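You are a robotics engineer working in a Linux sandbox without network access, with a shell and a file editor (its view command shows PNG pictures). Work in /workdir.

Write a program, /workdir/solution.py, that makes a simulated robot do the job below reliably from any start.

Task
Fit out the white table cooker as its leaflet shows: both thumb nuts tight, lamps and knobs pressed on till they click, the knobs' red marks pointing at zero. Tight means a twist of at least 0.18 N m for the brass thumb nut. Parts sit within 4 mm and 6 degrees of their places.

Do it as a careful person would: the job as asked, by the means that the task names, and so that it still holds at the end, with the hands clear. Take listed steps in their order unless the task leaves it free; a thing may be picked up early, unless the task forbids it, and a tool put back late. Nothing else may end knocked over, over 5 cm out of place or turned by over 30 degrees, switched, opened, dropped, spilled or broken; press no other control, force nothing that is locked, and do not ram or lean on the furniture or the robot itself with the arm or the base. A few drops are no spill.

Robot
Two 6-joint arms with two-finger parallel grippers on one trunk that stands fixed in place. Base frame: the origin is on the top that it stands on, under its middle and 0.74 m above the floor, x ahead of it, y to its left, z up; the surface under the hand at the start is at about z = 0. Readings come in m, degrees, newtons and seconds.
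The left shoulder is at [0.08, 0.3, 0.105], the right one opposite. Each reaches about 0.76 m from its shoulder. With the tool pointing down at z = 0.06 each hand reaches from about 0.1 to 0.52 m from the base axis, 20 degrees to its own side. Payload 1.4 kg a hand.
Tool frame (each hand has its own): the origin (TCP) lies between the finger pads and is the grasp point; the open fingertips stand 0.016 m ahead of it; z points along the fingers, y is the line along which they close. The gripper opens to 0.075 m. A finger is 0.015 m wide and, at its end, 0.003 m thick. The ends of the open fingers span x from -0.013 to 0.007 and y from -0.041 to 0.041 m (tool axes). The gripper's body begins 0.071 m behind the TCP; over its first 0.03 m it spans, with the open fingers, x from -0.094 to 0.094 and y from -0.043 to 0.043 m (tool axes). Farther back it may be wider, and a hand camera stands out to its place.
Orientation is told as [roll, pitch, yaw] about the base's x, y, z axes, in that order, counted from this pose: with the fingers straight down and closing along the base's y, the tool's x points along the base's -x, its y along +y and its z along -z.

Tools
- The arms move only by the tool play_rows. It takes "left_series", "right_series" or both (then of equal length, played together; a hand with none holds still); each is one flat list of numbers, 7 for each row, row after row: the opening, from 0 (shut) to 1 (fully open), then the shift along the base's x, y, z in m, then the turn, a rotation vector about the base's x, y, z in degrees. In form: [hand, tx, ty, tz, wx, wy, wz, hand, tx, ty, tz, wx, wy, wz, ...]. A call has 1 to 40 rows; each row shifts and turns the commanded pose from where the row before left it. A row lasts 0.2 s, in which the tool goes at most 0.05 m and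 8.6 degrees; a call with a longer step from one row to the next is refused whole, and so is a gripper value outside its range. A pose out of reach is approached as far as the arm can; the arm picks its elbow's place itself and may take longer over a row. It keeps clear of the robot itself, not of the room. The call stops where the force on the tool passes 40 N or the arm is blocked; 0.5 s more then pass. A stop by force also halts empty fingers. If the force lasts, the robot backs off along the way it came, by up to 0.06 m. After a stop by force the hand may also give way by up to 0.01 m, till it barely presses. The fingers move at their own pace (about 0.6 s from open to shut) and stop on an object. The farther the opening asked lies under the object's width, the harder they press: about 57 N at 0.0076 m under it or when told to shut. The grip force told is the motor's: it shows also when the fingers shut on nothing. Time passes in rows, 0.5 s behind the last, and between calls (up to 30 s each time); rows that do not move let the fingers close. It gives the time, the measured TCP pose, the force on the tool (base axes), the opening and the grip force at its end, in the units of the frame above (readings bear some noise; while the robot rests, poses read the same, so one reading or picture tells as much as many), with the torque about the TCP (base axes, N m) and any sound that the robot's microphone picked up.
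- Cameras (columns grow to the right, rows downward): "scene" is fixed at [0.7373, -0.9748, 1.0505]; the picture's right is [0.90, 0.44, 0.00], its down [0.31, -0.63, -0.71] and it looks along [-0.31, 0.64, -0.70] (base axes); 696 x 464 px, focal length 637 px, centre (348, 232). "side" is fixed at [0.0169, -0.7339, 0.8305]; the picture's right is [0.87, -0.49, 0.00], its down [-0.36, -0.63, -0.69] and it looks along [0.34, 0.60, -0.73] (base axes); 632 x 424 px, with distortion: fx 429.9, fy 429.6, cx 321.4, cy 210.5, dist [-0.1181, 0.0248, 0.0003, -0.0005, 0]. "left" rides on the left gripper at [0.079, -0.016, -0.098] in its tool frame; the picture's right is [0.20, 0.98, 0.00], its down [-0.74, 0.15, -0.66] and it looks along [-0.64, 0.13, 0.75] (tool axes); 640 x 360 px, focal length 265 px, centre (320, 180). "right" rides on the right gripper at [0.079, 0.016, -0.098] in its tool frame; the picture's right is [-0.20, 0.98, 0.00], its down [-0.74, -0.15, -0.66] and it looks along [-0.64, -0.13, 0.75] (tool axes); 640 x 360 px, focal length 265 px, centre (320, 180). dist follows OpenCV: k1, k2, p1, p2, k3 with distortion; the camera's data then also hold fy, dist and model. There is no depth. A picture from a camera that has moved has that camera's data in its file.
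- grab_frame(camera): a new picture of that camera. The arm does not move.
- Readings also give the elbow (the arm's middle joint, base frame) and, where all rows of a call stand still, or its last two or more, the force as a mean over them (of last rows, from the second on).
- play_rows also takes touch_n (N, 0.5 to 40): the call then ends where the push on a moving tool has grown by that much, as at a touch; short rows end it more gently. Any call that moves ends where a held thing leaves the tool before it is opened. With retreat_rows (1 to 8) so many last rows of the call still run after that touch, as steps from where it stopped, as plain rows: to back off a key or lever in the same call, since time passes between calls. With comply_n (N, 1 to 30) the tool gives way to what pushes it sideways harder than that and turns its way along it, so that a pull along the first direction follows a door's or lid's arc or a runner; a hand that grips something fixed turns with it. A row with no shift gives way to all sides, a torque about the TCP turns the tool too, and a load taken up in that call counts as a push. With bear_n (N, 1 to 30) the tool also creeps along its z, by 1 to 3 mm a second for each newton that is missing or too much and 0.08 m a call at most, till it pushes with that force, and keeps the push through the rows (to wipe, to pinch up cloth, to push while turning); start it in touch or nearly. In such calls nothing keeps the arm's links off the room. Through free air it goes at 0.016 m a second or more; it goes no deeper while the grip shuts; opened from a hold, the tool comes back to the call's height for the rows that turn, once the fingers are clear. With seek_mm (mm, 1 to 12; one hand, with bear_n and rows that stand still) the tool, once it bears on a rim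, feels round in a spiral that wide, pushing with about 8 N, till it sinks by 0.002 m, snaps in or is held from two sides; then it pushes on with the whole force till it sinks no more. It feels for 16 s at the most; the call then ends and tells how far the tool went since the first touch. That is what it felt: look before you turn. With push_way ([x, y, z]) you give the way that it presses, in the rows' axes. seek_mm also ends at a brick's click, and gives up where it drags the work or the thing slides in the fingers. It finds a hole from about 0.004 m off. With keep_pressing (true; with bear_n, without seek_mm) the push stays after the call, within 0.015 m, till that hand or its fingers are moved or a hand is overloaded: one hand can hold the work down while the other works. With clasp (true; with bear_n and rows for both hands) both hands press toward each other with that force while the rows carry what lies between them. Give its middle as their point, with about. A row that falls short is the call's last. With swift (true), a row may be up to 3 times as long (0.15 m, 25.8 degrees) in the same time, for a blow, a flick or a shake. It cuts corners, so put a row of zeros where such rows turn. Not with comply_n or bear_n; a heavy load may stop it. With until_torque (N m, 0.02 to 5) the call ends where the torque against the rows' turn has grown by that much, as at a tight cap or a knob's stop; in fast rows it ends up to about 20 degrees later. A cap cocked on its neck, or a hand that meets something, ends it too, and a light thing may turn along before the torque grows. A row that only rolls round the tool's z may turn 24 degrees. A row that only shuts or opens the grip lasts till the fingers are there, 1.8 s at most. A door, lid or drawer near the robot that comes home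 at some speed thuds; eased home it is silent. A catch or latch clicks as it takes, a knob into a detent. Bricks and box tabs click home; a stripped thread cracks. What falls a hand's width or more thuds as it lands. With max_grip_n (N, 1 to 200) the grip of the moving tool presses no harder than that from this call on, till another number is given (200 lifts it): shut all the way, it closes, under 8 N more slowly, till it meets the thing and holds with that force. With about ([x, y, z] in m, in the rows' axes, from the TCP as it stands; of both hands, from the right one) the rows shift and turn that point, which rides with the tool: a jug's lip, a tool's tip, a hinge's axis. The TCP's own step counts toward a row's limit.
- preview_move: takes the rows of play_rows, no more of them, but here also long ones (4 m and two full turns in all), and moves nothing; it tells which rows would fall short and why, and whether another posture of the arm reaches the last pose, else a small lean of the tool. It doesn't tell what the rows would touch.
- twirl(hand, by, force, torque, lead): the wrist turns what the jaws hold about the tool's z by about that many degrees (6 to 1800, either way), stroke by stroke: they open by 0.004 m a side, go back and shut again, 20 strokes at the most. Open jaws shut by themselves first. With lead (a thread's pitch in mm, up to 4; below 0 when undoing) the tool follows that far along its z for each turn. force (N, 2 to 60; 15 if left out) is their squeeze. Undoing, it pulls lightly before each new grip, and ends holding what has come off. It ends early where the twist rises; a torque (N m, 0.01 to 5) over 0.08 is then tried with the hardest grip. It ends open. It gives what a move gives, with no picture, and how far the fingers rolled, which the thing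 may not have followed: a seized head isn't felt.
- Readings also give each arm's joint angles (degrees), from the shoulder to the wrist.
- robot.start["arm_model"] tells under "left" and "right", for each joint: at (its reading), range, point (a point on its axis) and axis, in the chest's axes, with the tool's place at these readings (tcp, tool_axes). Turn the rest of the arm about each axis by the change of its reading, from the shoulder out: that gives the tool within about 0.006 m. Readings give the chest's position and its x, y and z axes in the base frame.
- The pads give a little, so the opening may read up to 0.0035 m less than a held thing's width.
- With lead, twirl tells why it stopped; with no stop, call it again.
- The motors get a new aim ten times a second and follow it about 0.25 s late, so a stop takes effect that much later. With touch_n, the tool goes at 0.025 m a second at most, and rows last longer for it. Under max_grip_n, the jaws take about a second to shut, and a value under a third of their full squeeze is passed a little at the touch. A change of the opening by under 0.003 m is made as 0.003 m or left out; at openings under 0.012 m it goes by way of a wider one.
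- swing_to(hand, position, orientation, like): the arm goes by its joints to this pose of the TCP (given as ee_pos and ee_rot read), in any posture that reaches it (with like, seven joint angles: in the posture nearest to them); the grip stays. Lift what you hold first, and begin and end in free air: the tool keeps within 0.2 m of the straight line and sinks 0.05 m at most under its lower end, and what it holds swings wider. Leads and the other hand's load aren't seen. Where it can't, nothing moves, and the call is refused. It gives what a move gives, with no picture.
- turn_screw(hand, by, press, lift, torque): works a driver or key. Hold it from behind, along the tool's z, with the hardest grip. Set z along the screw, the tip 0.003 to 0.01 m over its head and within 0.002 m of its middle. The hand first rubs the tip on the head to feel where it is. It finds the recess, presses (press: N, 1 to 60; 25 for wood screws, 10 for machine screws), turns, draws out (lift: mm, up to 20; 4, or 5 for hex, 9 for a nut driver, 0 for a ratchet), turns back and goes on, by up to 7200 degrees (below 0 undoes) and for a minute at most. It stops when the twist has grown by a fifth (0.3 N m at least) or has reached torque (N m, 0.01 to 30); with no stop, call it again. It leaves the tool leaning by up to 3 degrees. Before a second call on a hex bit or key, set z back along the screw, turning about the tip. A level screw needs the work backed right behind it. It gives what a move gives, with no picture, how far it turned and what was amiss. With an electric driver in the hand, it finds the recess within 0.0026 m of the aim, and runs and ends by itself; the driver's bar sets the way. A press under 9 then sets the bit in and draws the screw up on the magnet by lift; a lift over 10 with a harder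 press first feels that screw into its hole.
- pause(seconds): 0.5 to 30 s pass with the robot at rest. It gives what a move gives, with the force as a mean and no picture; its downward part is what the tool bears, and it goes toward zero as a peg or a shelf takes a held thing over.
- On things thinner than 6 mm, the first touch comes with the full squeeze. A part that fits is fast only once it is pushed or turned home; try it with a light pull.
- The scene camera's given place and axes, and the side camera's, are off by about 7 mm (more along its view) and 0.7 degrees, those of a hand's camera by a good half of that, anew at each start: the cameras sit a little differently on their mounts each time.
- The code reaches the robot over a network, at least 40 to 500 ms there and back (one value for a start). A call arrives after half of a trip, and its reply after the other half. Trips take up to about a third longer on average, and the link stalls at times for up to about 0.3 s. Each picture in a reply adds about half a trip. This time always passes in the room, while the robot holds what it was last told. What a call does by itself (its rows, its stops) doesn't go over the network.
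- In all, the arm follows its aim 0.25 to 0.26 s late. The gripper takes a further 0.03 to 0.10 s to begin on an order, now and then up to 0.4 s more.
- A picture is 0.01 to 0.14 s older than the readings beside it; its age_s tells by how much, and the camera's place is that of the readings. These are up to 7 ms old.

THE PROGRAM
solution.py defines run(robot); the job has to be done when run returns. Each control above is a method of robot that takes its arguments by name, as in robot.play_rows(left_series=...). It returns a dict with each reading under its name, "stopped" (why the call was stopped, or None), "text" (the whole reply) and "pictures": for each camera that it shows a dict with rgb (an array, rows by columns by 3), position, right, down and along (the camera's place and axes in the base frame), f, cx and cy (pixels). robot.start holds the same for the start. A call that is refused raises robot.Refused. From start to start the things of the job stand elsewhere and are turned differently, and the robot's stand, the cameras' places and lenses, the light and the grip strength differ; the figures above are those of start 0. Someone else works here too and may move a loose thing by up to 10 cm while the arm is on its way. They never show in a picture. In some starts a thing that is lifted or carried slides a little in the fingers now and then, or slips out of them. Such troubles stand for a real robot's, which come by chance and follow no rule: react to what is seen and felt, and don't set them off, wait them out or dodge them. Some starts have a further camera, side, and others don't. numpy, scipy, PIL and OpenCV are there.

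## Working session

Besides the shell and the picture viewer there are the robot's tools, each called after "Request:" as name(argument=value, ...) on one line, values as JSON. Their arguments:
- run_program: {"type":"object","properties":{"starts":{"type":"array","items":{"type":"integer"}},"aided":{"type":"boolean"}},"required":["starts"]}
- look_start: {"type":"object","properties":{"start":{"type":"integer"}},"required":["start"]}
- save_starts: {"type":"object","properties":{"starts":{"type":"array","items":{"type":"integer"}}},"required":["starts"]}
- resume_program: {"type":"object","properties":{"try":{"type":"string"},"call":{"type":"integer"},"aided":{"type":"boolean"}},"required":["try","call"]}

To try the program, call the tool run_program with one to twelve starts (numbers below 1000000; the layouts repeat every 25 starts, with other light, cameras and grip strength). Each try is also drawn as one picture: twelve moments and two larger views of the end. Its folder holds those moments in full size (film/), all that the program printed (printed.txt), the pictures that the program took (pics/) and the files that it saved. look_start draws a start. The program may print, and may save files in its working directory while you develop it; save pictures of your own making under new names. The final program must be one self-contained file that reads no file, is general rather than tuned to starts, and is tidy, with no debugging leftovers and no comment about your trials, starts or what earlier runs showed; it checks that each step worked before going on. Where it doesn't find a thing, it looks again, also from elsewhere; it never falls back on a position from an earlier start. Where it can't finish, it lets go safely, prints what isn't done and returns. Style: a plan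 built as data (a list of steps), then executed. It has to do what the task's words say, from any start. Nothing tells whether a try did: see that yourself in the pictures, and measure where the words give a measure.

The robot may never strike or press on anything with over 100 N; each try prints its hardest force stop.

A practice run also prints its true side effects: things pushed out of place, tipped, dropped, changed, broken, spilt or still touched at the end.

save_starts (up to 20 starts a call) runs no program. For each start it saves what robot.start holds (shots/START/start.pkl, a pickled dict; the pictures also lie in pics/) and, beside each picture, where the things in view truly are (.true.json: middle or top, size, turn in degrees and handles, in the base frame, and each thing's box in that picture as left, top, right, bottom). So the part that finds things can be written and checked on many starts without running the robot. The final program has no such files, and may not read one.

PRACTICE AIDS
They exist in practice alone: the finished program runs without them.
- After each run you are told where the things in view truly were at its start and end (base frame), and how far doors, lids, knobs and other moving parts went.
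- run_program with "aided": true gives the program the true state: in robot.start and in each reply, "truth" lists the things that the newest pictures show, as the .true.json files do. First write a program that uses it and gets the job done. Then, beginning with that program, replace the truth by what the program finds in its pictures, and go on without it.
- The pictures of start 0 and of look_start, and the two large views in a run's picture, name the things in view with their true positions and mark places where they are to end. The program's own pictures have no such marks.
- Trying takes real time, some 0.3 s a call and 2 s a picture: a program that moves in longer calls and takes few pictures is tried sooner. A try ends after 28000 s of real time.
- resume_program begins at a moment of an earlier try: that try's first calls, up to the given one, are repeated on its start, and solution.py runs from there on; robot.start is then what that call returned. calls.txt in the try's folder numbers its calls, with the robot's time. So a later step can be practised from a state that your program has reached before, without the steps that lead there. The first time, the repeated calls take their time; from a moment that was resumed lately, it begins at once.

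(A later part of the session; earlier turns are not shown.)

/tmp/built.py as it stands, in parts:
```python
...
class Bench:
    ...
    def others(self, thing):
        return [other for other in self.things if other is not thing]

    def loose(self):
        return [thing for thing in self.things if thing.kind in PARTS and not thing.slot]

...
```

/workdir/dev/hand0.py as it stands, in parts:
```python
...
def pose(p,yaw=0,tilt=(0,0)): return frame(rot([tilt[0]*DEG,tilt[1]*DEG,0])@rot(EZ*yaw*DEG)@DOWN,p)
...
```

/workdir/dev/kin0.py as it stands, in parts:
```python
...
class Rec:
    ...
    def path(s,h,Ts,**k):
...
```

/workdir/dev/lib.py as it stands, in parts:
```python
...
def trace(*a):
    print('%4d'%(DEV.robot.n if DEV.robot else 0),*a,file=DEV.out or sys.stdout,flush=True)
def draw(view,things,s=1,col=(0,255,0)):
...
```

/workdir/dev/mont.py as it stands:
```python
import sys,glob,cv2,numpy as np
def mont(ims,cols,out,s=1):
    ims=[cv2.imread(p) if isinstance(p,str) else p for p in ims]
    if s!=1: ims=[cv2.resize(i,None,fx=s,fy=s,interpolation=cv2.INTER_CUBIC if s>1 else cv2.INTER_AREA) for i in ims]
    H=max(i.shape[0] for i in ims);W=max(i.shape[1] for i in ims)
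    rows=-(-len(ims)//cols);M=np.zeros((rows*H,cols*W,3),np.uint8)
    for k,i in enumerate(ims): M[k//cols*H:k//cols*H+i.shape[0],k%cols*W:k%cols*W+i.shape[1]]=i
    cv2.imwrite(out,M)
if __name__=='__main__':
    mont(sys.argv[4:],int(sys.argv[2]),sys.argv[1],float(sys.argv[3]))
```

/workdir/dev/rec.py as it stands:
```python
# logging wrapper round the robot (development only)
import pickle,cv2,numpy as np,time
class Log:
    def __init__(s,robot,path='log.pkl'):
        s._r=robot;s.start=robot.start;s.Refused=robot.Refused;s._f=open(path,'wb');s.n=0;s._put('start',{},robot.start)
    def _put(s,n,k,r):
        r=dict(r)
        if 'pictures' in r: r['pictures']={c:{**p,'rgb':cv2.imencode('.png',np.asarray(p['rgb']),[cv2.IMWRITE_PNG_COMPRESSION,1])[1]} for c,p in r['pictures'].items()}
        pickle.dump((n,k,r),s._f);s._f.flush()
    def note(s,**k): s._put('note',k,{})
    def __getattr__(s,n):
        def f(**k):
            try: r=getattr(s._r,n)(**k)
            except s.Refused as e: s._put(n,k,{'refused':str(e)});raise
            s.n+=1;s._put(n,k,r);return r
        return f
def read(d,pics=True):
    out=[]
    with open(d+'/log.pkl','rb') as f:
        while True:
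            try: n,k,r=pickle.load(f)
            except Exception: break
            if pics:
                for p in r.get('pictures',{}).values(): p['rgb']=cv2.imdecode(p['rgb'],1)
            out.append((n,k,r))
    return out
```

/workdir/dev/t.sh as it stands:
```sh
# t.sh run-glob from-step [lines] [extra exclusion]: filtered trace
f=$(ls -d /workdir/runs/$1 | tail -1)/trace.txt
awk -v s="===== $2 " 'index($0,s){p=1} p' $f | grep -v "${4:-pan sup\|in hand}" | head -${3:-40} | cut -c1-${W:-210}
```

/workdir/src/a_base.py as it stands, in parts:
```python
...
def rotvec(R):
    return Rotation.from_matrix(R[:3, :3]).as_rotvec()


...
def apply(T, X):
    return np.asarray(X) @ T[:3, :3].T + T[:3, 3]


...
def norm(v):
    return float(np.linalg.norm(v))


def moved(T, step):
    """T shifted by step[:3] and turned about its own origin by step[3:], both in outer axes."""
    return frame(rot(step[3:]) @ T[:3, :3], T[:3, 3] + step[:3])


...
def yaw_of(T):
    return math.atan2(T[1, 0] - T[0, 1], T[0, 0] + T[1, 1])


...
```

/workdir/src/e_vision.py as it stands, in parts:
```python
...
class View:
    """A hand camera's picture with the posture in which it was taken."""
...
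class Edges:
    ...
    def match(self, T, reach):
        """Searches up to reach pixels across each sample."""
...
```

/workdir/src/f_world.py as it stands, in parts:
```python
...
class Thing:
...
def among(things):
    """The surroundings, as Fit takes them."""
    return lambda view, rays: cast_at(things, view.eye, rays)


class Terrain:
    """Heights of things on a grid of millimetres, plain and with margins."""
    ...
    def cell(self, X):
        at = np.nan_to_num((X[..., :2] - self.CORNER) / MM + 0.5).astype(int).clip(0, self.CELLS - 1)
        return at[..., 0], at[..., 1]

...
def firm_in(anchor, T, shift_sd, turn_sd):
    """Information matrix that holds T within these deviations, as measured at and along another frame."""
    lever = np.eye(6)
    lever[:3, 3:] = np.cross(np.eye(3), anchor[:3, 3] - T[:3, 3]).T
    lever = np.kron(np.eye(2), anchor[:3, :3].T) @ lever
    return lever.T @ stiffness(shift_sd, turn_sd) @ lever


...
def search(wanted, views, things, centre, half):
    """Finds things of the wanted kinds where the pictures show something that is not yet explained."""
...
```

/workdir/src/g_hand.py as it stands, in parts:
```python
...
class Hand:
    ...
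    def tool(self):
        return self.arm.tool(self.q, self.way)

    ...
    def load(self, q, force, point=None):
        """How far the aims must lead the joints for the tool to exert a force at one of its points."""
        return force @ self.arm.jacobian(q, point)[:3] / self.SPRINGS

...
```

View /workdir/v/a.png

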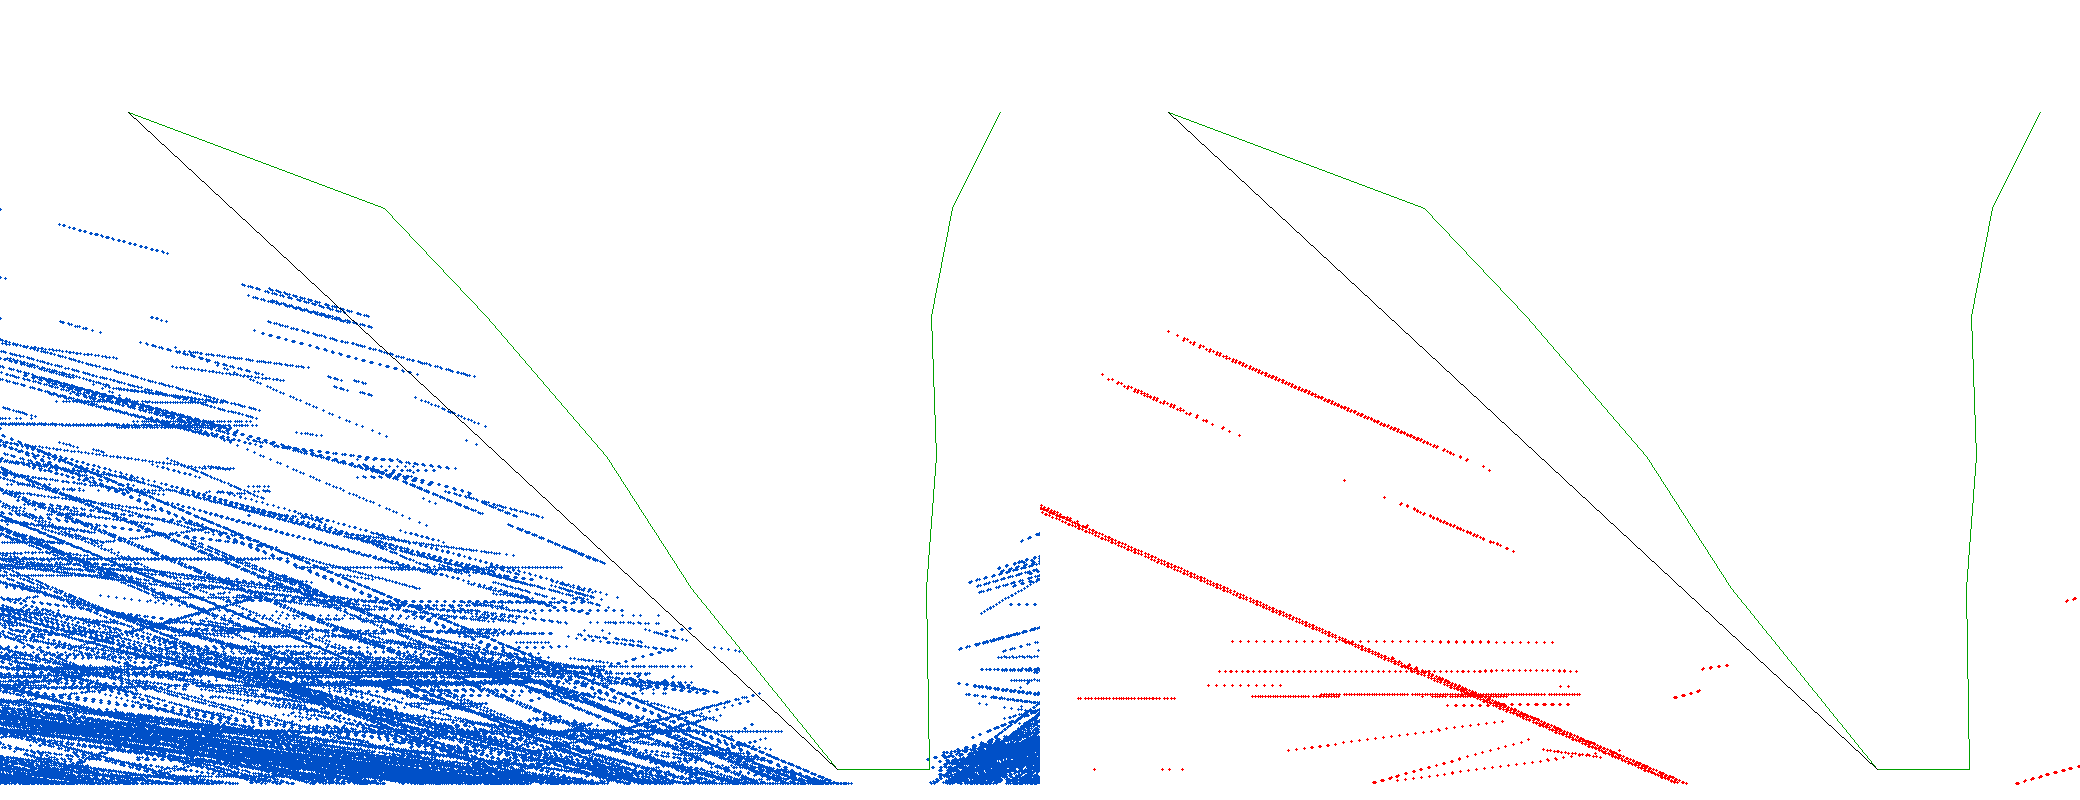

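```bash
cd /workdir; export OMP_NUM_THREADS=1; cat > dev/r17.py <<'E'
from lib import *
import rec
d='runs/028_start142';L=[e for e in rec.read(d,False) if 'refused' not in e[2]]
job,_=pickle.load(open(d+'/ck_14.pkl','rb'));h=job.hands[0]
things=[t for t in job.things if t.kind is not NUT];ter=Terrain(things)
for t in things:
    if t.kind in (PAN,REST,STAND): print(t.kind.name,t.pose[:3,3],yaw_of(t.pose)/DEG)
top=ter.top;im=cv2.applyColorMap(((top.clip(-.005,.06)+.005)/.065*255).astype(np.uint8),cv2.COLORMAP_JET)
S=4;x0,x1,y0,y1=150,400,760,1030
ims=[]
for n in (533,535,557,563,571,579,588,590):
    a,k,r=L[n];h.note(r);T=h.arm.tool(h.q,np.array([0,1,0,0,0,0]))
    out=[]
    for P in (TIP_POINTS,BODY_POINTS):
        X=apply(T,P[:,:3])+P[:,3:]*T[:3,1]*h.width/2
        for layer in (ter.top,ter.wide):
            g=X[:,2]-layer[ter.cell(X)];i=g.argmin();out.append('%.1f at %s'%(g[i]/MM,(P[i,:3]/MM).round()))
    print(n,T[:3,3].round(4),'w %.1f'%(h.width/MM),'x',T[:3,0].round(2),'z',T[:3,2].round(2),r['right_contact_force'],r['right_moment'],out)
    J=cv2.resize(im[x0:x1,y0:y1],None,fx=2,fy=2,interpolation=0)
    P=np.vstack([TIP_POINTS,BODY_POINTS]);X=apply(T,P[:,:3])+P[:,3:]*T[:3,1]*h.width/2
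    for p in X:
        c=(p[:2]-ter.CORNER)/MM
        if p[2]<.075: cv2.circle(J,(int((c[1]-y0)*2),int((c[0]-x0)*2)),1,(255,255,255) if p[2]<.03 else (0,0,0),-1)
    ims.append(J)
cv2.imwrite('v/a.png',np.vstack([np.hstack(ims[:4]),np.hstack(ims[4:])]))
E
python3 dev/r17.py
```

```text
pan [0.35  0.023 0.   ] 0.9046421380044714
stand [ 0.022  0.02  -0.002] 0.5737019331382095
rest [ 0.135 -0.01   0.   ] 8.090113093665176
533 [0.176 0.144 0.024] w 35.5 x [-0.99  0.11 -0.  ] z [ 0.  0. -1.] [0.0, 0.0, 4.3] [0.07, -0.14, 0.0] ['8.1 at [ 6. -3. 16.]', '5.3 at [-25.   0. -10.]', '22.2 at [-36.  -7. -27.]', '21.3 at [-56.   0. -50.]']
535 [0.175 0.144 0.023] w 35.5 x [-0.99  0.11  0.  ] z [-0.    0.01 -1.  ] [-0.3, -1.7, 3.7] [0.08, -0.13, -0.04] ['7.3 at [-5. -2. 16.]', '4.4 at [-25.   0. -10.]', '21.1 at [-36.  -7. -27.]', '20.5 at [-56.  -9. -50.]']
557 [0.17  0.208 0.028] w 35.5 x [-0.8   0.59  0.13] z [-0.1   0.08 -0.99] [-0.5, 0.4, 6.4] [-0.04, -0.24, -0.07] ['6.4 at [-25.   4. -10.]', '1.9 at [-21.   4.  -5.]', '22.8 at [-27.   0. -27.]', '21.8 at [-36.   0. -27.]']
563 [0.175 0.14  0.022] w 35.5 x [-0.99  0.12 -0.  ] z [ 0. -0. -1.] [0.2, 1.4, 5.7] [0.05, -0.19, -0.01] ['6.0 at [ 6.  3. 16.]', '3.0 at [-25.   4. -10.]', '20.0 at [-27.   8. -27.]', '19.5 at [-56.   0. -50.]']
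571 [0.168 0.207 0.029] w 35.2 x [-0.79  0.59  0.13] z [-0.1   0.08 -0.99] [0.1, -0.6, 7.7] [0.0, -0.3, -0.09] ['10.9 at [-28.   5. -15.]', '6.3 at [-25.   4. -10.]', '22.8 at [-27.   8. -27.]', '21.7 at [-36.   0. -27.]']
579 [0.173 0.141 0.028] w 35.5 x [-0.91 -0.41  0.01] z [-0.01 -0.01 -1.  ] [0.7, -0.3, 4.6] [-0.09, -0.14, 0.01] ['11.6 at [-5.  2. 16.]', '3.4 at [-21.  -4.  -5.]', '25.4 at [-27.   0. -27.]', '16.6 at [-49.  -8. -42.]']
588 [0.165 0.211 0.023] w 35.5 x [ 0.87 -0.33 -0.38] z [-0.35  0.14 -0.93] [0.8, 2.0, 0.4] [-0.03, -0.01, -0.01] ['6.0 at [ 6.  3. 16.]', '6.0 at [ 6.  3. 16.]', '9.9 at [ 94.  31. -84.]', '9.9 at [ 94.  31. -84.]']
590 [0.164 0.214 0.022] w 35.5 x [ 0.86 -0.33 -0.39] z [-0.36  0.14 -0.92] [1.2, 2.3, 1.4] [0.0, -0.02, 0.01] ['5.0 at [ 6. -3. 16.]', '5.0 at [ 6. -3. 16.]', '7.8 at [ 94.  31. -84.]', '7.7 at [ 94.  31. -84.]']
```

View /workdir/v/a.png

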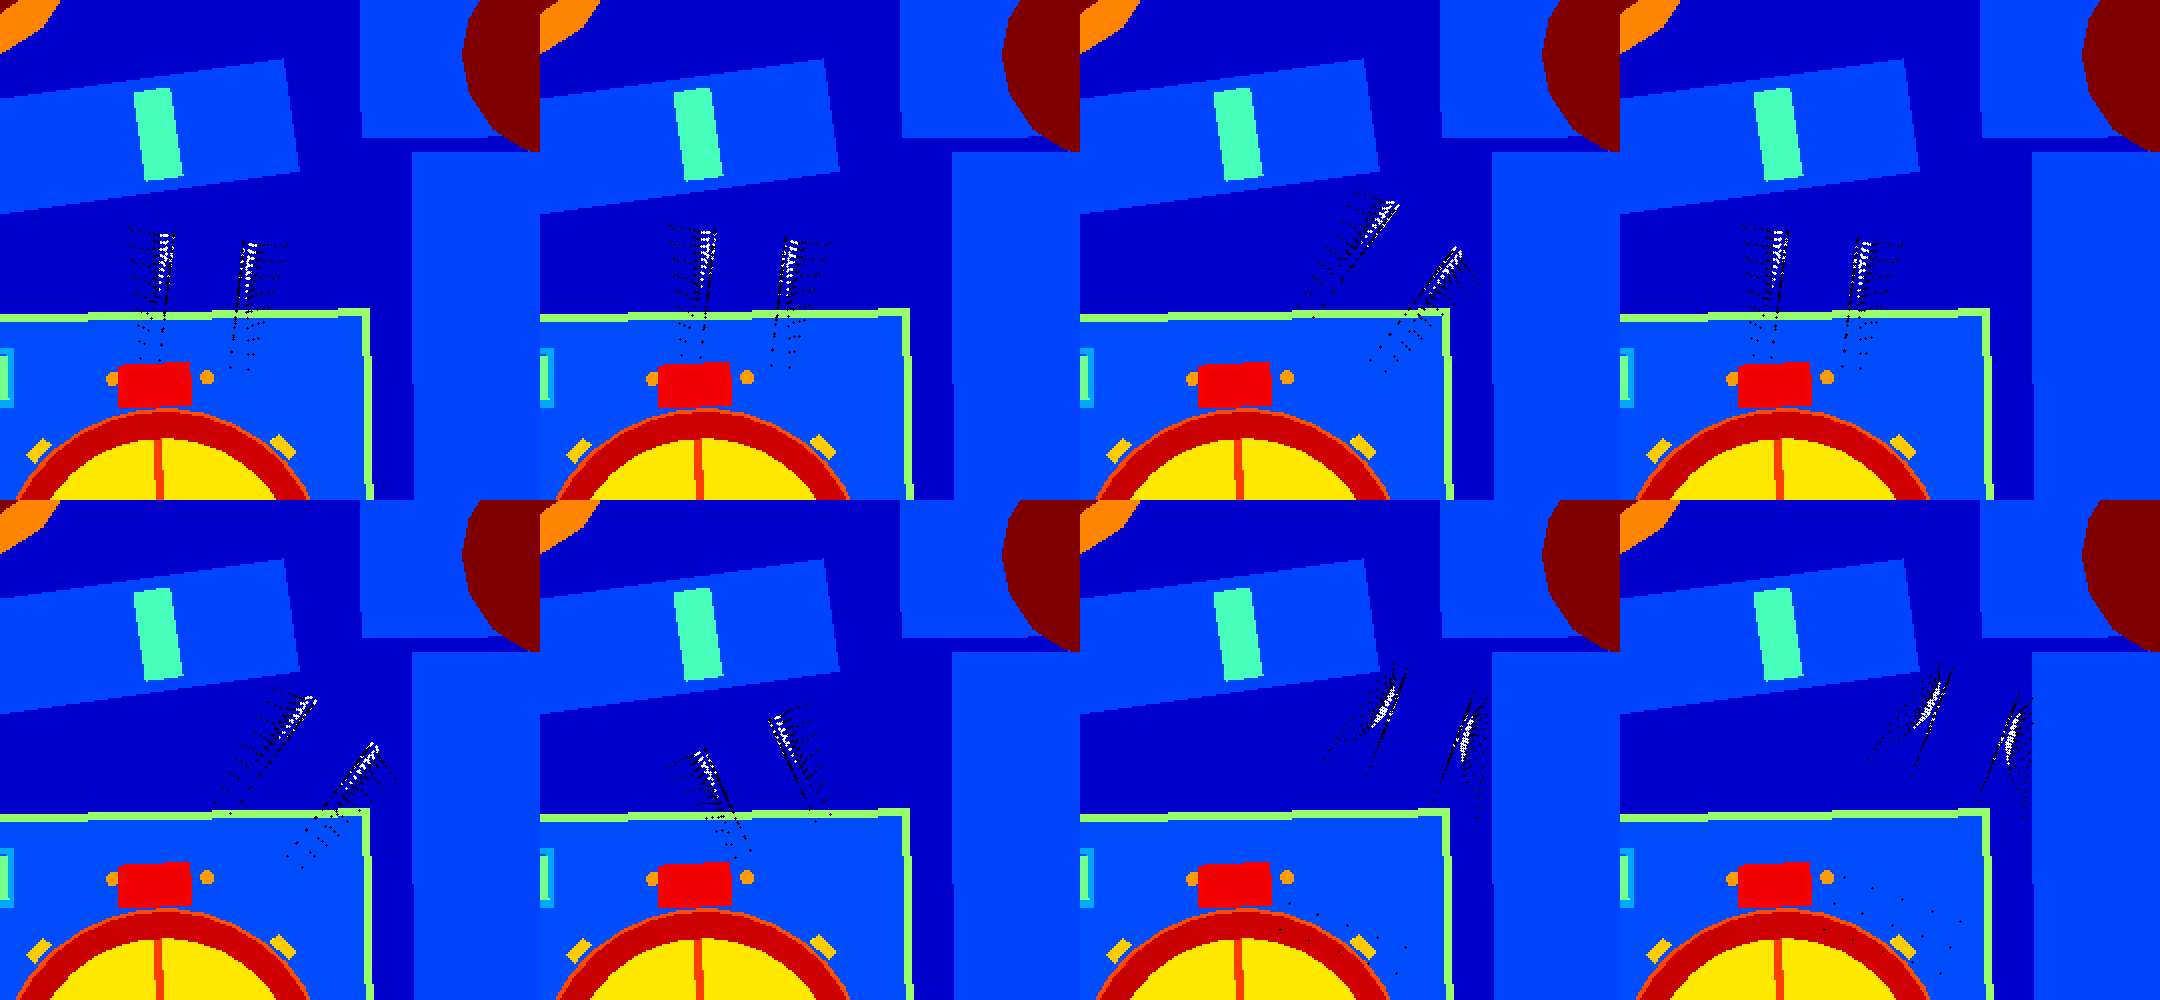

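```bash
cd /workdir; export OMP_NUM_THREADS=1; cat > dev/r18.py <<'E'
import glob,re,sys,numpy as np,cv2
im=np.full((1000,1900,3),255,np.uint8);P=lambda x,y:(int(950-y*2000),int(1100-x*2000))
cv2.rectangle(im,P(.2,-.2),P(.485,.2),(0,0,0),1)
for y in(-.3,.3): cv2.circle(im,P(.06,y),96,(0,0,0),1)
for d in sorted(glob.glob(sys.argv[1])):
    try: L=open(d+'/trace.txt').read().split('\n')
    except: continue
    for i,l in enumerate(L):
        m=re.search(r'===== (\d+) (.*) try (\d+)',l)
        if m: st=int(m.group(1))
        m=re.search(r'stopover \[.*?\((\S+)\), .*\] \[ *(\S+) +(\S+) +(\S+?) *\]',l)
        if m:
            x,y,z=map(float,m.groups()[1:]);nx=[]
            for k in L[i+1:]:
                if '=====' in k or ' width ' in k: break
                nx.append(k)
            bad=any('TROUBLE' in k for k in nx)
            cv2.putText(im,str(st),P(x,y),0,.45,(0,0,255) if bad else (180,0,0),1)
            if x<.2 and abs(y)<.25: print(d[5:],st,m.group(1)[:4],x,y,z,[k[:90] for k in nx if 'TROUBLE' in k])
cv2.imwrite('v/a.png',im)
E
python3 dev/r18.py 'runs/02[2-9]_start*'
```

```text
024_start109 14 1.0 0.134 0.025 0.008 []
024_start110 14 1.0 0.126 -0.083 0.008 []
024_start112 14 1.0 0.126 -0.093 0.008 []
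024_start114 14 1.0 0.134 -0.082 0.008 []
024_start115 14 0.98 0.142 -0.034 0.008 []
024_start116 14 1.0 0.13 -0.06 0.008 []
024_start117 14 0.96 0.174 0.21 0.0 [' 580 TROUBLE the fingers do not get down round the thumb nut ']
024_start117 24 1.0 0.182 0.129 0.0 [' 961 TROUBLE the fingers do not get down round the knob ']
025_start120 14 1.0 0.118 0.067 0.008 []
025_start122 14 1.0 0.122 -0.073 0.008 []
025_start130 14 1.0 0.122 0.027 0.008 []
025_start143 14 0.93 0.13 0.018 0.008 []
026_start121 14 0.42 0.174 -0.18 -0.0 []
028_start134 14 1.0 0.126 -0.008 0.008 []
028_start135 14 1.0 0.13 -0.059 0.008 []
028_start138 14 1.0 0.142 -0.048 0.008 []
028_start142 14 0.94 0.174 0.142 0.0 [' 537 TROUBLE the right arm was stopped: stopped in row 3 (right hand): the force on the to']
028_start142 14 0.86 0.166 0.206 0.0 [' 560 TROUBLE the fingers do not get down round the thumb nut ']
028_start142 24 1.0 0.174 0.141 0.0 []
```

View /workdir/v/a.png

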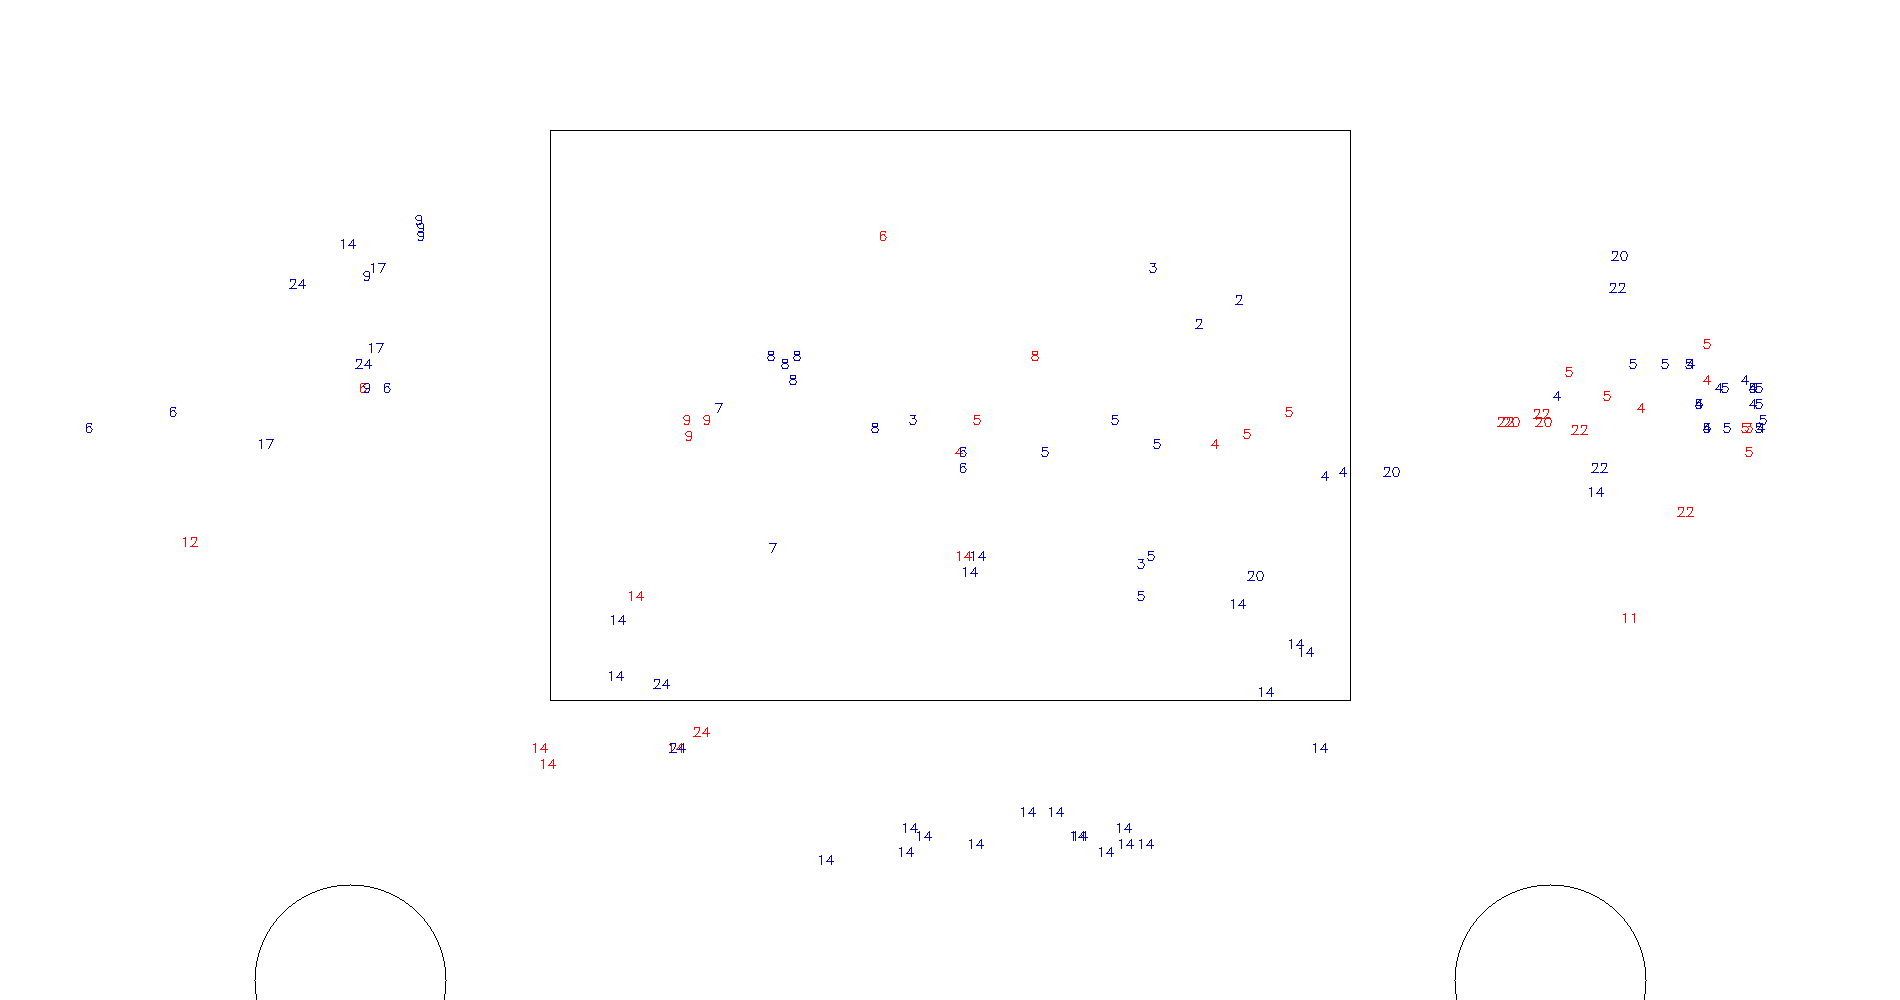

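```bash
cd /workdir; export OMP_NUM_THREADS=1; cat > dev/r19.py <<'E'
import glob,re,sys,numpy as np,collections
S=collections.defaultdict(list)
for d in sorted(glob.glob(sys.argv[1])):
    try: L=open(d+'/trace.txt').read().split('\n')
    except: continue
    for i,l in enumerate(L):
        m=re.search(r'===== (\d+) (.*) try (\d+)',l)
        if m: st=int(m.group(1))
        m=re.search(r'(\d+) CHECK (?:left |right |orange |red )?(.*?) ?\d? (None|\[.*)',l)
        if m:
            t=re.search(r'sup (\S+)/(\S+) n (\d+) mean (\S+)',L[i-1]);sup=max(float(t.group(1)),float(t.group(2)))
            S[m.group(2),st in(10,30)].append((d[5:],st,sup,int(t.group(3)),float(t.group(4)),m.group(3)))
for k,v in sorted(S.items()):
    ok=[x for x in v if x[5]!='None']
    print(k,len(v),'none',len(v)-len(ok),'sup pct',np.percentile([x[2] for x in ok],[0,2,10,50]).round(2),'n',np.percentile([x[3] for x in ok],[0,10,50]))
for r in (False,True):
    for x in sorted(S['element',r],key=lambda x:x[2])[:14]: print(x)
E
python3 dev/r19.py 'runs/02[2-9]_start*'; W=170 sh dev/t.sh 028_start134 12 40 'pan sup\|in hand\|marks';  W=170 sh dev/t.sh 028_start134 30 70 'pan sup\|in hand\|marks' | grep -B1 element | head -20
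```

```text
('capacitor', False) 38 none 0 sup pct [0.53 0.54 0.56 0.66] n [47. 52. 58.]
('capacitor', True) 190 none 0 sup pct [0.31 0.4  0.55 0.74] n [18. 33. 67.]
('control panel', False) 37 none 0 sup pct [0.56 0.57 0.62 0.66] n [274. 287. 318.]
('element', False) 85 none 5 sup pct [0.29 0.34 0.7  0.76] n [171.  192.6 238.5]
('element', True) 195 none 2 sup pct [0.26 0.6  0.65 0.74] n [109. 154. 198.]
('knob', False) 478 none 1 sup pct [0.53 0.74 0.83 0.88] n [ 74.  94. 110.]
('knob', True) 171 none 1 sup pct [0.71 0.75 0.82 0.89] n [ 41.   81.9 107.5]
('lamp', False) 170 none 13 sup pct [0.29 0.4  0.49 0.61] n [18.  33.6 54. ]
('lamp', True) 188 none 0 sup pct [0.37 0.46 0.54 0.69] n [18. 40. 79.]
('regulator', False) 77 none 0 sup pct [0.59 0.61 0.65 0.75] n [143.  175.6 191. ]
('regulator', True) 162 none 0 sup pct [0.65 0.7  0.73 0.82] n [101.  175.1 211.5]
('spring', False) 257 none 11 sup pct [0.34 0.48 0.59 0.74] n [18.  28.  42.5]
('spring', True) 599 none 34 sup pct [0.36 0.47 0.58 0.74] n [11. 30. 45.]
('terminal block', False) 38 none 0 sup pct [0.84 0.84 0.87 0.9 ] n [110.  111.  118.5]
('terminal block', True) 142 none 2 sup pct [0.69 0.73 0.79 0.84] n [ 32.   78.9 150. ]
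('thumb nut', False) 304 none 9 sup pct [0.36 0.43 0.63 0.71] n [73. 80. 87.]
('028_start131', 11, 0.16, 366, 1.4, 'None')
('028_start131', 11, 0.21, 147, 2.7, 'None')
('028_start131', 11, 0.21, 322, 0.7, 'None')
('028_start131', 11, 0.22, 382, 1.3, 'None')
('028_start134', 12, 0.22, 274, 2.2, 'None')
('028_start134', 12, 0.29, 353, 2.2, '[0.4 -4.3 -0.1 | -0.2 0.2 -4.1]')
('028_start134', 11, 0.34, 354, 2.1, '[0.2 1.3 -0.1 | -0.8 0.5 1.7]')
('028_start134', 12, 0.34, 314, 2.1, '[1.4 -0.3 -0.1 | -0.3 0.0 1.6]')
('028_start134', 11, 0.35, 386, 0.8, '[-1.1 0.8 -0.2 | -0.8 0.6 -0.1]')
('028_start134', 12, 0.37, 179, 3.3, '[0.6 -9.4 0.1 | -0.4 -0.1 -2.1]')
('028_start134', 11, 0.38, 262, 1.6, '[-5.1 -1.0 0.0 | -0.1 0.1 0.6]')
('028_start134', 11, 0.39, 243, 1.2, '[-1.6 0.9 -0.1 | -0.5 0.3 0.2]')
('022_start106', 12, 0.7, 272, 3.2, '[-1.8 -0.0 -0.0 | -0.1 0.1 -0.0]')
('024_start109', 11, 0.7, 328, 2.1, '[-2.1 0.3 -0.0 | -0.1 0.2 -0.2]')
('028_start142', 30, 0.22, 178, 1.4, 'None')
('028_start142', 30, 0.22, 194, 2.0, 'None')
('028_start142', 30, 0.26, 266, 1.4, '[1.5 0.0 -0.0 | -0.0 -0.1 0.2]')
('028_start134', 30, 0.35, 294, 2.2, '[1.1 0.5 0.0 | -0.1 -0.3 2.4]')
('028_start134', 30, 0.55, 166, 3.0, '[0.6 1.6 0.0 | 0.0 0.1 0.7]')
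('028_start133', 30, 0.58, 199, 2.9, '[1.2 -1.0 0.0 | -0.2 0.3 0.1]')
('024_start111', 30, 0.6, 161, 2.7, '[0.1 -1.3 0.0 | -0.0 -0.1 5.6]')
('024_start112', 30, 0.61, 165, 2.5, '[0.3 -0.8 0.0 | -0.1 0.0 -0.2]')
('024_start114', 30, 0.62, 206, 2.8, '[0.4 -2.2 0.0 | -0.2 0.1 -0.3]')
('025_start124', 30, 0.62, 173, 2.6, '[-0.7 -1.4 0.0 | -0.2 0.1 0.8]')
('025_start130', 30, 0.63, 212, 2.7, '[1.0 -0.2 0.0 | -0.2 0.2 0.7]')
('028_start133', 30, 0.63, 196, 2.7, '[0.5 -0.6 0.1 | -0.0 -0.2 1.1]')
('022_start100', 30, 0.64, 130, 3.0, '[1.2 -0.7 0.1 | -0.2 0.1 0.5]')
('024_start113', 30, 0.64, 147, 2.5, '[-1.5 -0.9 -0.0 | -0.1 0.1 1.1]')
 438 ===== 12 fit left element try 1 t 881 real 1482
 438 plan element ['-9.00 right', '1.50 left'] tilt 0
 441 track element sup 0.76/0.79 n 173 mean 5.6 merit 1.32 moved [0.7 -0.2 0.4 | 0.0 0.2 4.7] #132
 442 grip off [-1.7 2.1 0.2 | -0.1 0.1 0.9]
 443 width 14.7 of 14.0 force 56 [-0.9 1.9 0.1 | -0.0 0.4 0.3]
 445 track element sup 0.54/0.47 n 140 mean 5.2 merit 1.04 moved [-0.5 -5.2 -0.3 | -1.9 0.1 1.9] #133
 445 goal quality 1.5
 447 track element sup 0.41/0.43 n 140 mean 3.2 merit 0.72 moved [9.1 -0.8 0.0 | 0.2 1.7 7.4] #134
 450 dab 0 hover [-1.2  0.4  7.5] aim [0. 0.] landed [-1.  -1.  -3.3] [-0.1  1.3  0.1] [-0.2, 0.1, 0.1]
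 452 track element sup 0.45/0.29 n 138 mean 3.1 merit 0.75 moved [1.2 -0.0 0.8 | -0.1 -0.3 0.9] #135
 452 seen [-9.1 0.0 7.7 | -0.7 -1.6 -6.4] high 10.1 early 0 
 454 dab 1 hover [ 1.1 -2.9  8.5] aim [0. 0.] landed [-3.6 -0.2 -6.1] [1.  1.6 0.1] [0.1, 0.1, -2.6]
 456 track element sup 0.44/0.33 n 136 mean 3.2 merit 0.76 moved [2.0 -0.2 0.4 | -0.1 -0.1 1.1] #136
 456 seen [-4.3 -3.4 3.0 | -1.1 0.5 0.5] high 4.7 early 0 IN
 459 track element sup 0.33/0.37 n 179 mean 3.3 merit 0.58 moved [0.6 -9.4 0.1 | -0.4 -0.1 -2.1] #137
 459 CHECK left element [0.6 -9.4 0.1 | -0.4 -0.1 -2.1]
 465 track element sup 0.28/0.29 n 353 mean 2.2 merit 0.48 moved [0.4 -4.3 -0.1 | -0.2 0.2 -4.1] #138
 465 CHECK left element [0.4 -4.3 -0.1 | -0.2 0.2 -4.1]
 465 track element sup 0.21/0.22 n 274 mean 2.2 merit 0.43 moved [0.2 -0.2 -0.1 | -0.2 0.1 -0.1] #139
 465 CHECK left element None
 465 track element sup 0.34/0.29 n 314 mean 2.1 merit 0.52 moved [1.4 -0.3 -0.1 | -0.3 0.0 1.6] #140
 465 CHECK left element [1.4 -0.3 -0.1 | -0.3 0.0 1.6]
 465 ===== 13 fit control panel try 1 t 932 real 1561
 465 plan control panel ['0.79 right', '0.79 left'] tilt 15
 468 track control panel sup 0.84/0.84 n 370 mean 4.8 merit 1.23 moved [0.9 1.8 0.7 | 0.6 0.1 0.1] #141
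 469 grip off [0.6 -0.2 1.9 | 0.0 0.2 0.3]
 470 width 55.3 of 56.0 force 56 [1.1 0.3 2.7 | -0.1 0.3 -0.0]
 472 track control panel sup 0.85/0.85 n 286 mean 4.7 merit 1.31 moved [-0.1 -1.0 0.6 | 0.2 1.1 -0.1] #142
 472 goal quality -9.0
 472 stopover [-9, 0] False
 477 track control panel sup 0.85/0.85 n 361 mean 4.6 merit 1.30 moved [0.6 -1.2 0.0 | 0.0 0.2 -0.1] #143
 477 plan control panel ['1.04 right', '1.04 left'] tilt 16
 479 track control panel sup 0.84/0.84 n 362 mean 4.6 merit 1.30 moved [-0.1 0.3 0.2 | 0.0 0.2 0.1] #144
 480 grip off [-0.6 -0.4 0.5 | 0.0 0.2 -0.0]
 481 width 55.3 of 56.0 force 56 [-0.1 -0.2 1.0 | -0.1 0.1 -0.0]
 483 track control panel sup 0.82/0.82 n 289 mean 4.6 merit 1.27 moved [-0.2 -0.6 0.6 | 0.1 1.3 0.1] #145
 483 goal quality 0.49
 485 PAN WIDER sup 0.45 -> 0.46 [0.4 -0.8 0.2 | 0.1 0.0 0.0] #146
 485 track control panel sup 0.68/0.22 n 290 mean 4.3 merit 1.11 moved [-0.2 -0.4 0.6 | 0.1 1.0 -0.0] #147
 488 dab 0 hover [-1.2  1.8  6.6] aim [0. 0.] landed [ 1.   1.8 -5.7] [ 0.   0.2 -0.1] [-1.4, -0.9, -0.7]
 863 CHECK terminal block [-0.4 0.2 -0.0 | -0.0 0.0 -1.0]
 863 track element sup 0.76/0.71 n 285 mean 1.8 merit 0.94 moved [-0.1 0.1 -0.1 | 0.0 0.2 0.1] #231
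 863 CHECK right element [-0.1 0.1 -0.1 | 0.0 0.2 0.1]
 863 track element sup 0.71/0.69 n 298 mean 2.5 merit 0.96 moved [0.1 -0.1 -0.1 | -0.1 0.2 0.1] #232
 863 CHECK right element [0.1 -0.1 -0.1 | -0.1 0.2 0.1]
 863 track element sup 0.65/0.65 n 180 mean 2.5 merit 0.90 moved [-0.9 0.2 0.0 | 0.1 -0.0 1.1] #233
 863 CHECK right element [-0.9 0.2 0.0 | 0.1 -0.0 1.1]
--
 863 CHECK right knob [-0.4 -1.2 -1.1 | 0.0 -0.1 -0.3]
 870 track element sup 0.54/0.55 n 166 mean 3.0 merit 0.85 moved [0.6 1.6 0.0 | 0.0 0.1 0.7] #239
 870 CHECK left element [0.6 1.6 0.0 | 0.0 0.1 0.7]
 870 track element sup 0.26/0.35 n 294 mean 2.2 merit 0.47 moved [1.1 0.5 0.0 | -0.1 -0.3 2.4] #240
 870 CHECK left element [1.1 0.5 0.0 | -0.1 -0.3 2.4]
```

```bash
cd /workdir; ls runs/028_start134/film; python3 - <<'E'
import cv2,glob,numpy as np
f=sorted(glob.glob('runs/028_start134/film/*'))[-1];i=cv2.imread(f);print(i.shape)
j=cv2.imread('runs/028_start134/film.png');print(j.shape)
E
grep grab runs/028_start134/calls.txt | tail -8
```

```text
00_0s.png
01_62s.png
02_103s.png
03_201s.png
04_304s.png
05_486s.png
06_669s.png
07_968s.png
08_1131s.png
09_1397s.png
10_1636s.png
11_1985s.png
(400, 640, 3)
(1000, 1280, 3)
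854 1931.3 s grab_frame
856 1935.4 s grab_frame
859 1950.0 s grab_frame
861 1953.6 s grab_frame
863 1957.6 s grab_frame
866 1967.5 s grab_frame
868 1971.0 s grab_frame
870 1977.3 s grab_frame
```

```bash
cd /workdir; export OMP_NUM_THREADS=1; cat > dev/r20.py <<'E'
# free fits of held elements
from lib import *
import rec,re
out=[]
for d in sorted(glob.glob(sys.argv[1])):
    if not os.path.exists(d+'/ck_12.pkl'): continue
    L=[e for e in rec.read(d,False) if 'refused' not in e[2]];T=open(d+'/trace.txt').read().split('\n')
    for step in (11,12):
        job,n0=pickle.load(open(d+'/ck_%02d.pkl'%step,'rb'))
        n=next(int(l.split()[0]) for l in T if re.match(r' *\d+ width',l) and int(l.split()[0])>n0)
        h=[x for x in job.hands if x.name+'_series' in L[n][1]][0];h.note(L[n][2]);w=h.width;tool=h.arm.tool(h.q,np.array([0,1,0,0,0,0]))
        th=min([t for t in job.loose() if t.kind is ELEMENT],key=lambda t:norm(t.middle-tool[:3,3]));G=inv(tool)@th.pose
        # nominal: centre on the tool's y axis
        pics=[m for m in range(n,n+8) if L[m][0]=='grab_frame'][:2]
        for m in pics:
            h.note(L[m-1][2]);p=L[m][2]['pictures'][h.name];p['rgb']=cv2.imdecode(p['rgb'],1);v=View(h.arm,p,h.way,h.width)
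            out.append((d,step,m,v,G,job.others(th),w))
pickle.dump(out,open('/tmp/held.pkl','wb'));print(len(out))
E
python3 dev/r20.py 'runs/028_start*'; cat > dev/r21.py <<'E'
from lib import *
D=pickle.load(open('/tmp/held.pkl','rb'));rng=np.random.default_rng(0);ims=[]
for d,step,m,v,G,things,w in D:
    P=v.tool@G;firm=firm_in(v.tool,P,np.array([3,1.5,2])*MM,np.array([5,5,8])*DEG);best=None
    root=np.linalg.cholesky(np.linalg.inv(firm))
    for k in range(14):
        f=Fit(ELEMENT.shape,moved(P,root@rng.normal(0,.7,6)),[v],firm,(8,5,3,2,2),among(things),P)
        if best is None or f.support>best.support: best=f
    H=inv(v.tool)@best.pose;c=H[:3,3]/MM;s=np.sign(c[1]);up=H[:3,2]
    print(d[-3:],step,m,'w %.1f'%(w/MM),'sup %.2f'%best.support,'centre',c.round(1),'was',(G[:3,3]/MM).round(1),'droop %.1f lean %.1f'%(s*up[1]/DEG,up[0]/DEG),'yaw %.1f'%(rotvec(H[:3,:3]@G[:3,:3].T)[2]/DEG*s),'pinch at %.0f'%(math.atan2(*inv(G)[1::-1,3])/DEG),flush=True)
    ims.append(draw(v,[Thing(ELEMENT,best.pose)]))
cv2.imwrite('v/a.png',np.vstack([np.hstack(ims[k:k+3]) for k in (0,9,18)]))
E
python3 dev/r21.py
```

```text
36
132 11 423 w 15.0 sup 0.67 centre [-6.6 74.3 32.2] was [-0.1 77.1 31.3] droop -0.2 lean 0.9 yaw 4.5 pinch at -0
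132 11 425 w 15.0 sup 0.67 centre [-6.6 74.2 32.2] was [-0.1 77.1 31.3] droop -0.2 lean 0.7 yaw 4.0 pinch at -0
132 12 441 w 14.3 sup 0.41 centre [ -2.6 -77.5  32.4] was [  0.4 -80.   32. ] droop 1.3 lean 4.0 yaw -1.0 pinch at -1
132 12 443 w 14.3 sup 0.52 centre [ -9.8 -78.2  33.3] was [  0.4 -80.   32. ] droop 0.9 lean 0.9 yaw 7.0 pinch at -1
133 11 440 w 14.8 sup 0.52 centre [-4.4 74.6 30.1] was [-0.6 77.1 31.5] droop 0.3 lean 0.3 yaw -0.4 pinch at -0
133 11 442 w 14.8 sup 0.64 centre [-6.1 74.3 31.5] was [-0.6 77.1 31.5] droop -0.2 lean 0.7 yaw 4.2 pinch at -0
133 12 580 w 14.9 sup 0.75 centre [-5.4 74.5 31.4] was [-1.5 74.8 31.8] droop 0.2 lean 0.5 yaw 3.8 pinch at -136
133 12 582 w 14.9 sup 0.60 centre [-5.5 74.  31.9] was [-1.5 74.8 31.8] droop 0.4 lean -0.4 yaw 4.2 pinch at -136
134 11 377 w 12.9 sup 0.41 centre [-10.3 -76.5  31.1] was [ -1.1 -76.3  31.1] droop 0.1 lean -2.3 yaw 4.8 pinch at 16
134 11 382 w 12.9 sup 0.13 centre [  3.6 -77.3  28.6] was [ -1.1 -76.3  31.1] droop -1.9 lean 0.3 yaw -2.8 pinch at 16
134 12 445 w 14.7 sup 0.52 centre [ -3.9 -75.8  28.5] was [  0.2 -77.7  30.5] droop 1.1 lean 0.9 yaw 2.8 pinch at 94
134 12 447 w 14.7 sup 0.46 centre [ -4.6 -76.6  30.4] was [  0.2 -77.7  30.5] droop 1.3 lean 2.3 yaw 1.8 pinch at 94
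135 11 313 w 14.4 sup 0.65 centre [-6.5 74.6 30.6] was [ 0.1 76.8 30.4] droop -0.2 lean 0.7 yaw 1.5 pinch at 1
135 11 315 w 14.4 sup 0.64 centre [-6.6 74.5 30.6] was [ 0.1 76.8 30.4] droop -0.2 lean 0.6 yaw 1.5 pinch at 1
135 12 343 w 14.4 sup 0.62 centre [ -5.2 -74.6  30.3] was [  0.7 -76.   30.5] droop -0.3 lean 0.5 yaw 0.9 pinch at -1
135 12 345 w 14.4 sup 0.68 centre [ -5.9 -74.1  30.3] was [  0.7 -76.   30.5] droop -0.7 lean -0.1 yaw 4.9 pinch at -1
136 11 446 w 14.8 sup 0.42 centre [-4.  76.1 27.8] was [ 0.  74.8 31.4] droop -2.6 lean -1.2 yaw 2.4 pinch at 0
136 11 448 w 14.8 sup 0.65 centre [-6.7 74.1 31.7] was [ 0.  74.8 31.4] droop -0.2 lean 0.3 yaw 4.7 pinch at 0
136 12 472 w 14.6 sup 0.63 centre [ -3.1 -74.2  31.3] was [  0.8 -75.1  30.9] droop 0.1 lean 0.3 yaw 4.5 pinch at 31
136 12 474 w 14.6 sup 0.57 centre [ -2.  -74.2  29.6] was [  0.8 -75.1  30.9] droop 0.1 lean -0.8 yaw 3.4 pinch at 31
137 11 489 w 14.4 sup 0.56 centre [-3.6 75.4 31.5] was [ 2.  75.7 31.5] droop 0.6 lean 1.9 yaw -0.4 pinch at 1
137 11 491 w 14.4 sup 0.69 centre [-4.7 74.3 30.9] was [ 2.  75.7 31.5] droop 0.1 lean 0.5 yaw 5.6 pinch at 1
137 12 509 w 12.8 sup 0.59 centre [-10.3 -73.5  31.5] was [  0.3 -75.4  31. ] droop -0.8 lean 0.3 yaw 7.7 pinch at 17
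137 12 511 w 12.8 sup 0.40 centre [ -6.4 -74.5  28.8] was [  0.3 -75.4  31. ] droop 0.4 lean -0.2 yaw 3.2 pinch at 17
138 11 354 w 14.7 sup 0.60 centre [-5.6 74.7 30.9] was [ 0.1 75.8 30.3] droop -0.3 lean 0.7 yaw -0.0 pinch at 0
138 11 356 w 14.7 sup 0.66 centre [-5.7 74.5 30.8] was [ 0.1 75.8 30.3] droop -0.5 lean 0.4 yaw 4.3 pinch at 0
138 12 370 w 14.7 sup 0.65 centre [ -5.7 -74.2  30.7] was [ -0.7 -76.5  30.7] droop -0.1 lean 0.4 yaw 2.8 pinch at -2
138 12 372 w 14.7 sup 0.56 centre [ -6.8 -75.5  31.3] was [ -0.7 -76.5  30.7] droop 0.3 lean 0.0 yaw 2.4 pinch at -2
142 11 403 w 14.7 sup 0.55 centre [-4.  74.7 30.6] was [-0.1 74.6 31. ] droop -0.8 lean -0.2 yaw 4.6 pinch at -2
142 11 405 w 14.7 sup 0.63 centre [-4.5 74.1 31.5] was [-0.1 74.6 31. ] droop 0.1 lean 0.3 yaw 5.5 pinch at -2
142 12 469 w 13.0 sup 0.60 centre [ -5.9 -74.4  28.6] was [ -0.3 -76.7  31.7] droop 0.6 lean -0.5 yaw 6.2 pinch at 63
142 12 471 w 13.0 sup 0.54 centre [ -8.7 -74.7  30.4] was [ -0.3 -76.7  31.7] droop -0.1 lean -0.7 yaw 4.9 pinch at 63
146 11 500 w 14.8 sup 0.69 centre [-5.8 73.7 31.3] was [-1.1 74.8 32. ] droop 0.3 lean 0.2 yaw 3.2 pinch at 0
146 11 502 w 14.8 sup 0.68 centre [-5.9 74.  31.5] was [-1.1 74.8 32. ] droop 0.2 lean 0.4 yaw 3.7 pinch at 0
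146 12 516 w 13.7 sup 0.68 centre [ -2.9 -73.8  31.3] was [ -0.4 -75.8  30.7] droop 0.5 lean 0.7 yaw 4.1 pinch at 78
146 12 518 w 13.7 sup 0.67 centre [ -2.9 -73.8  31.1] was [ -0.4 -75.8  30.7] droop 0.8 lean 0.6 yaw 3.9 pinch at 78
```

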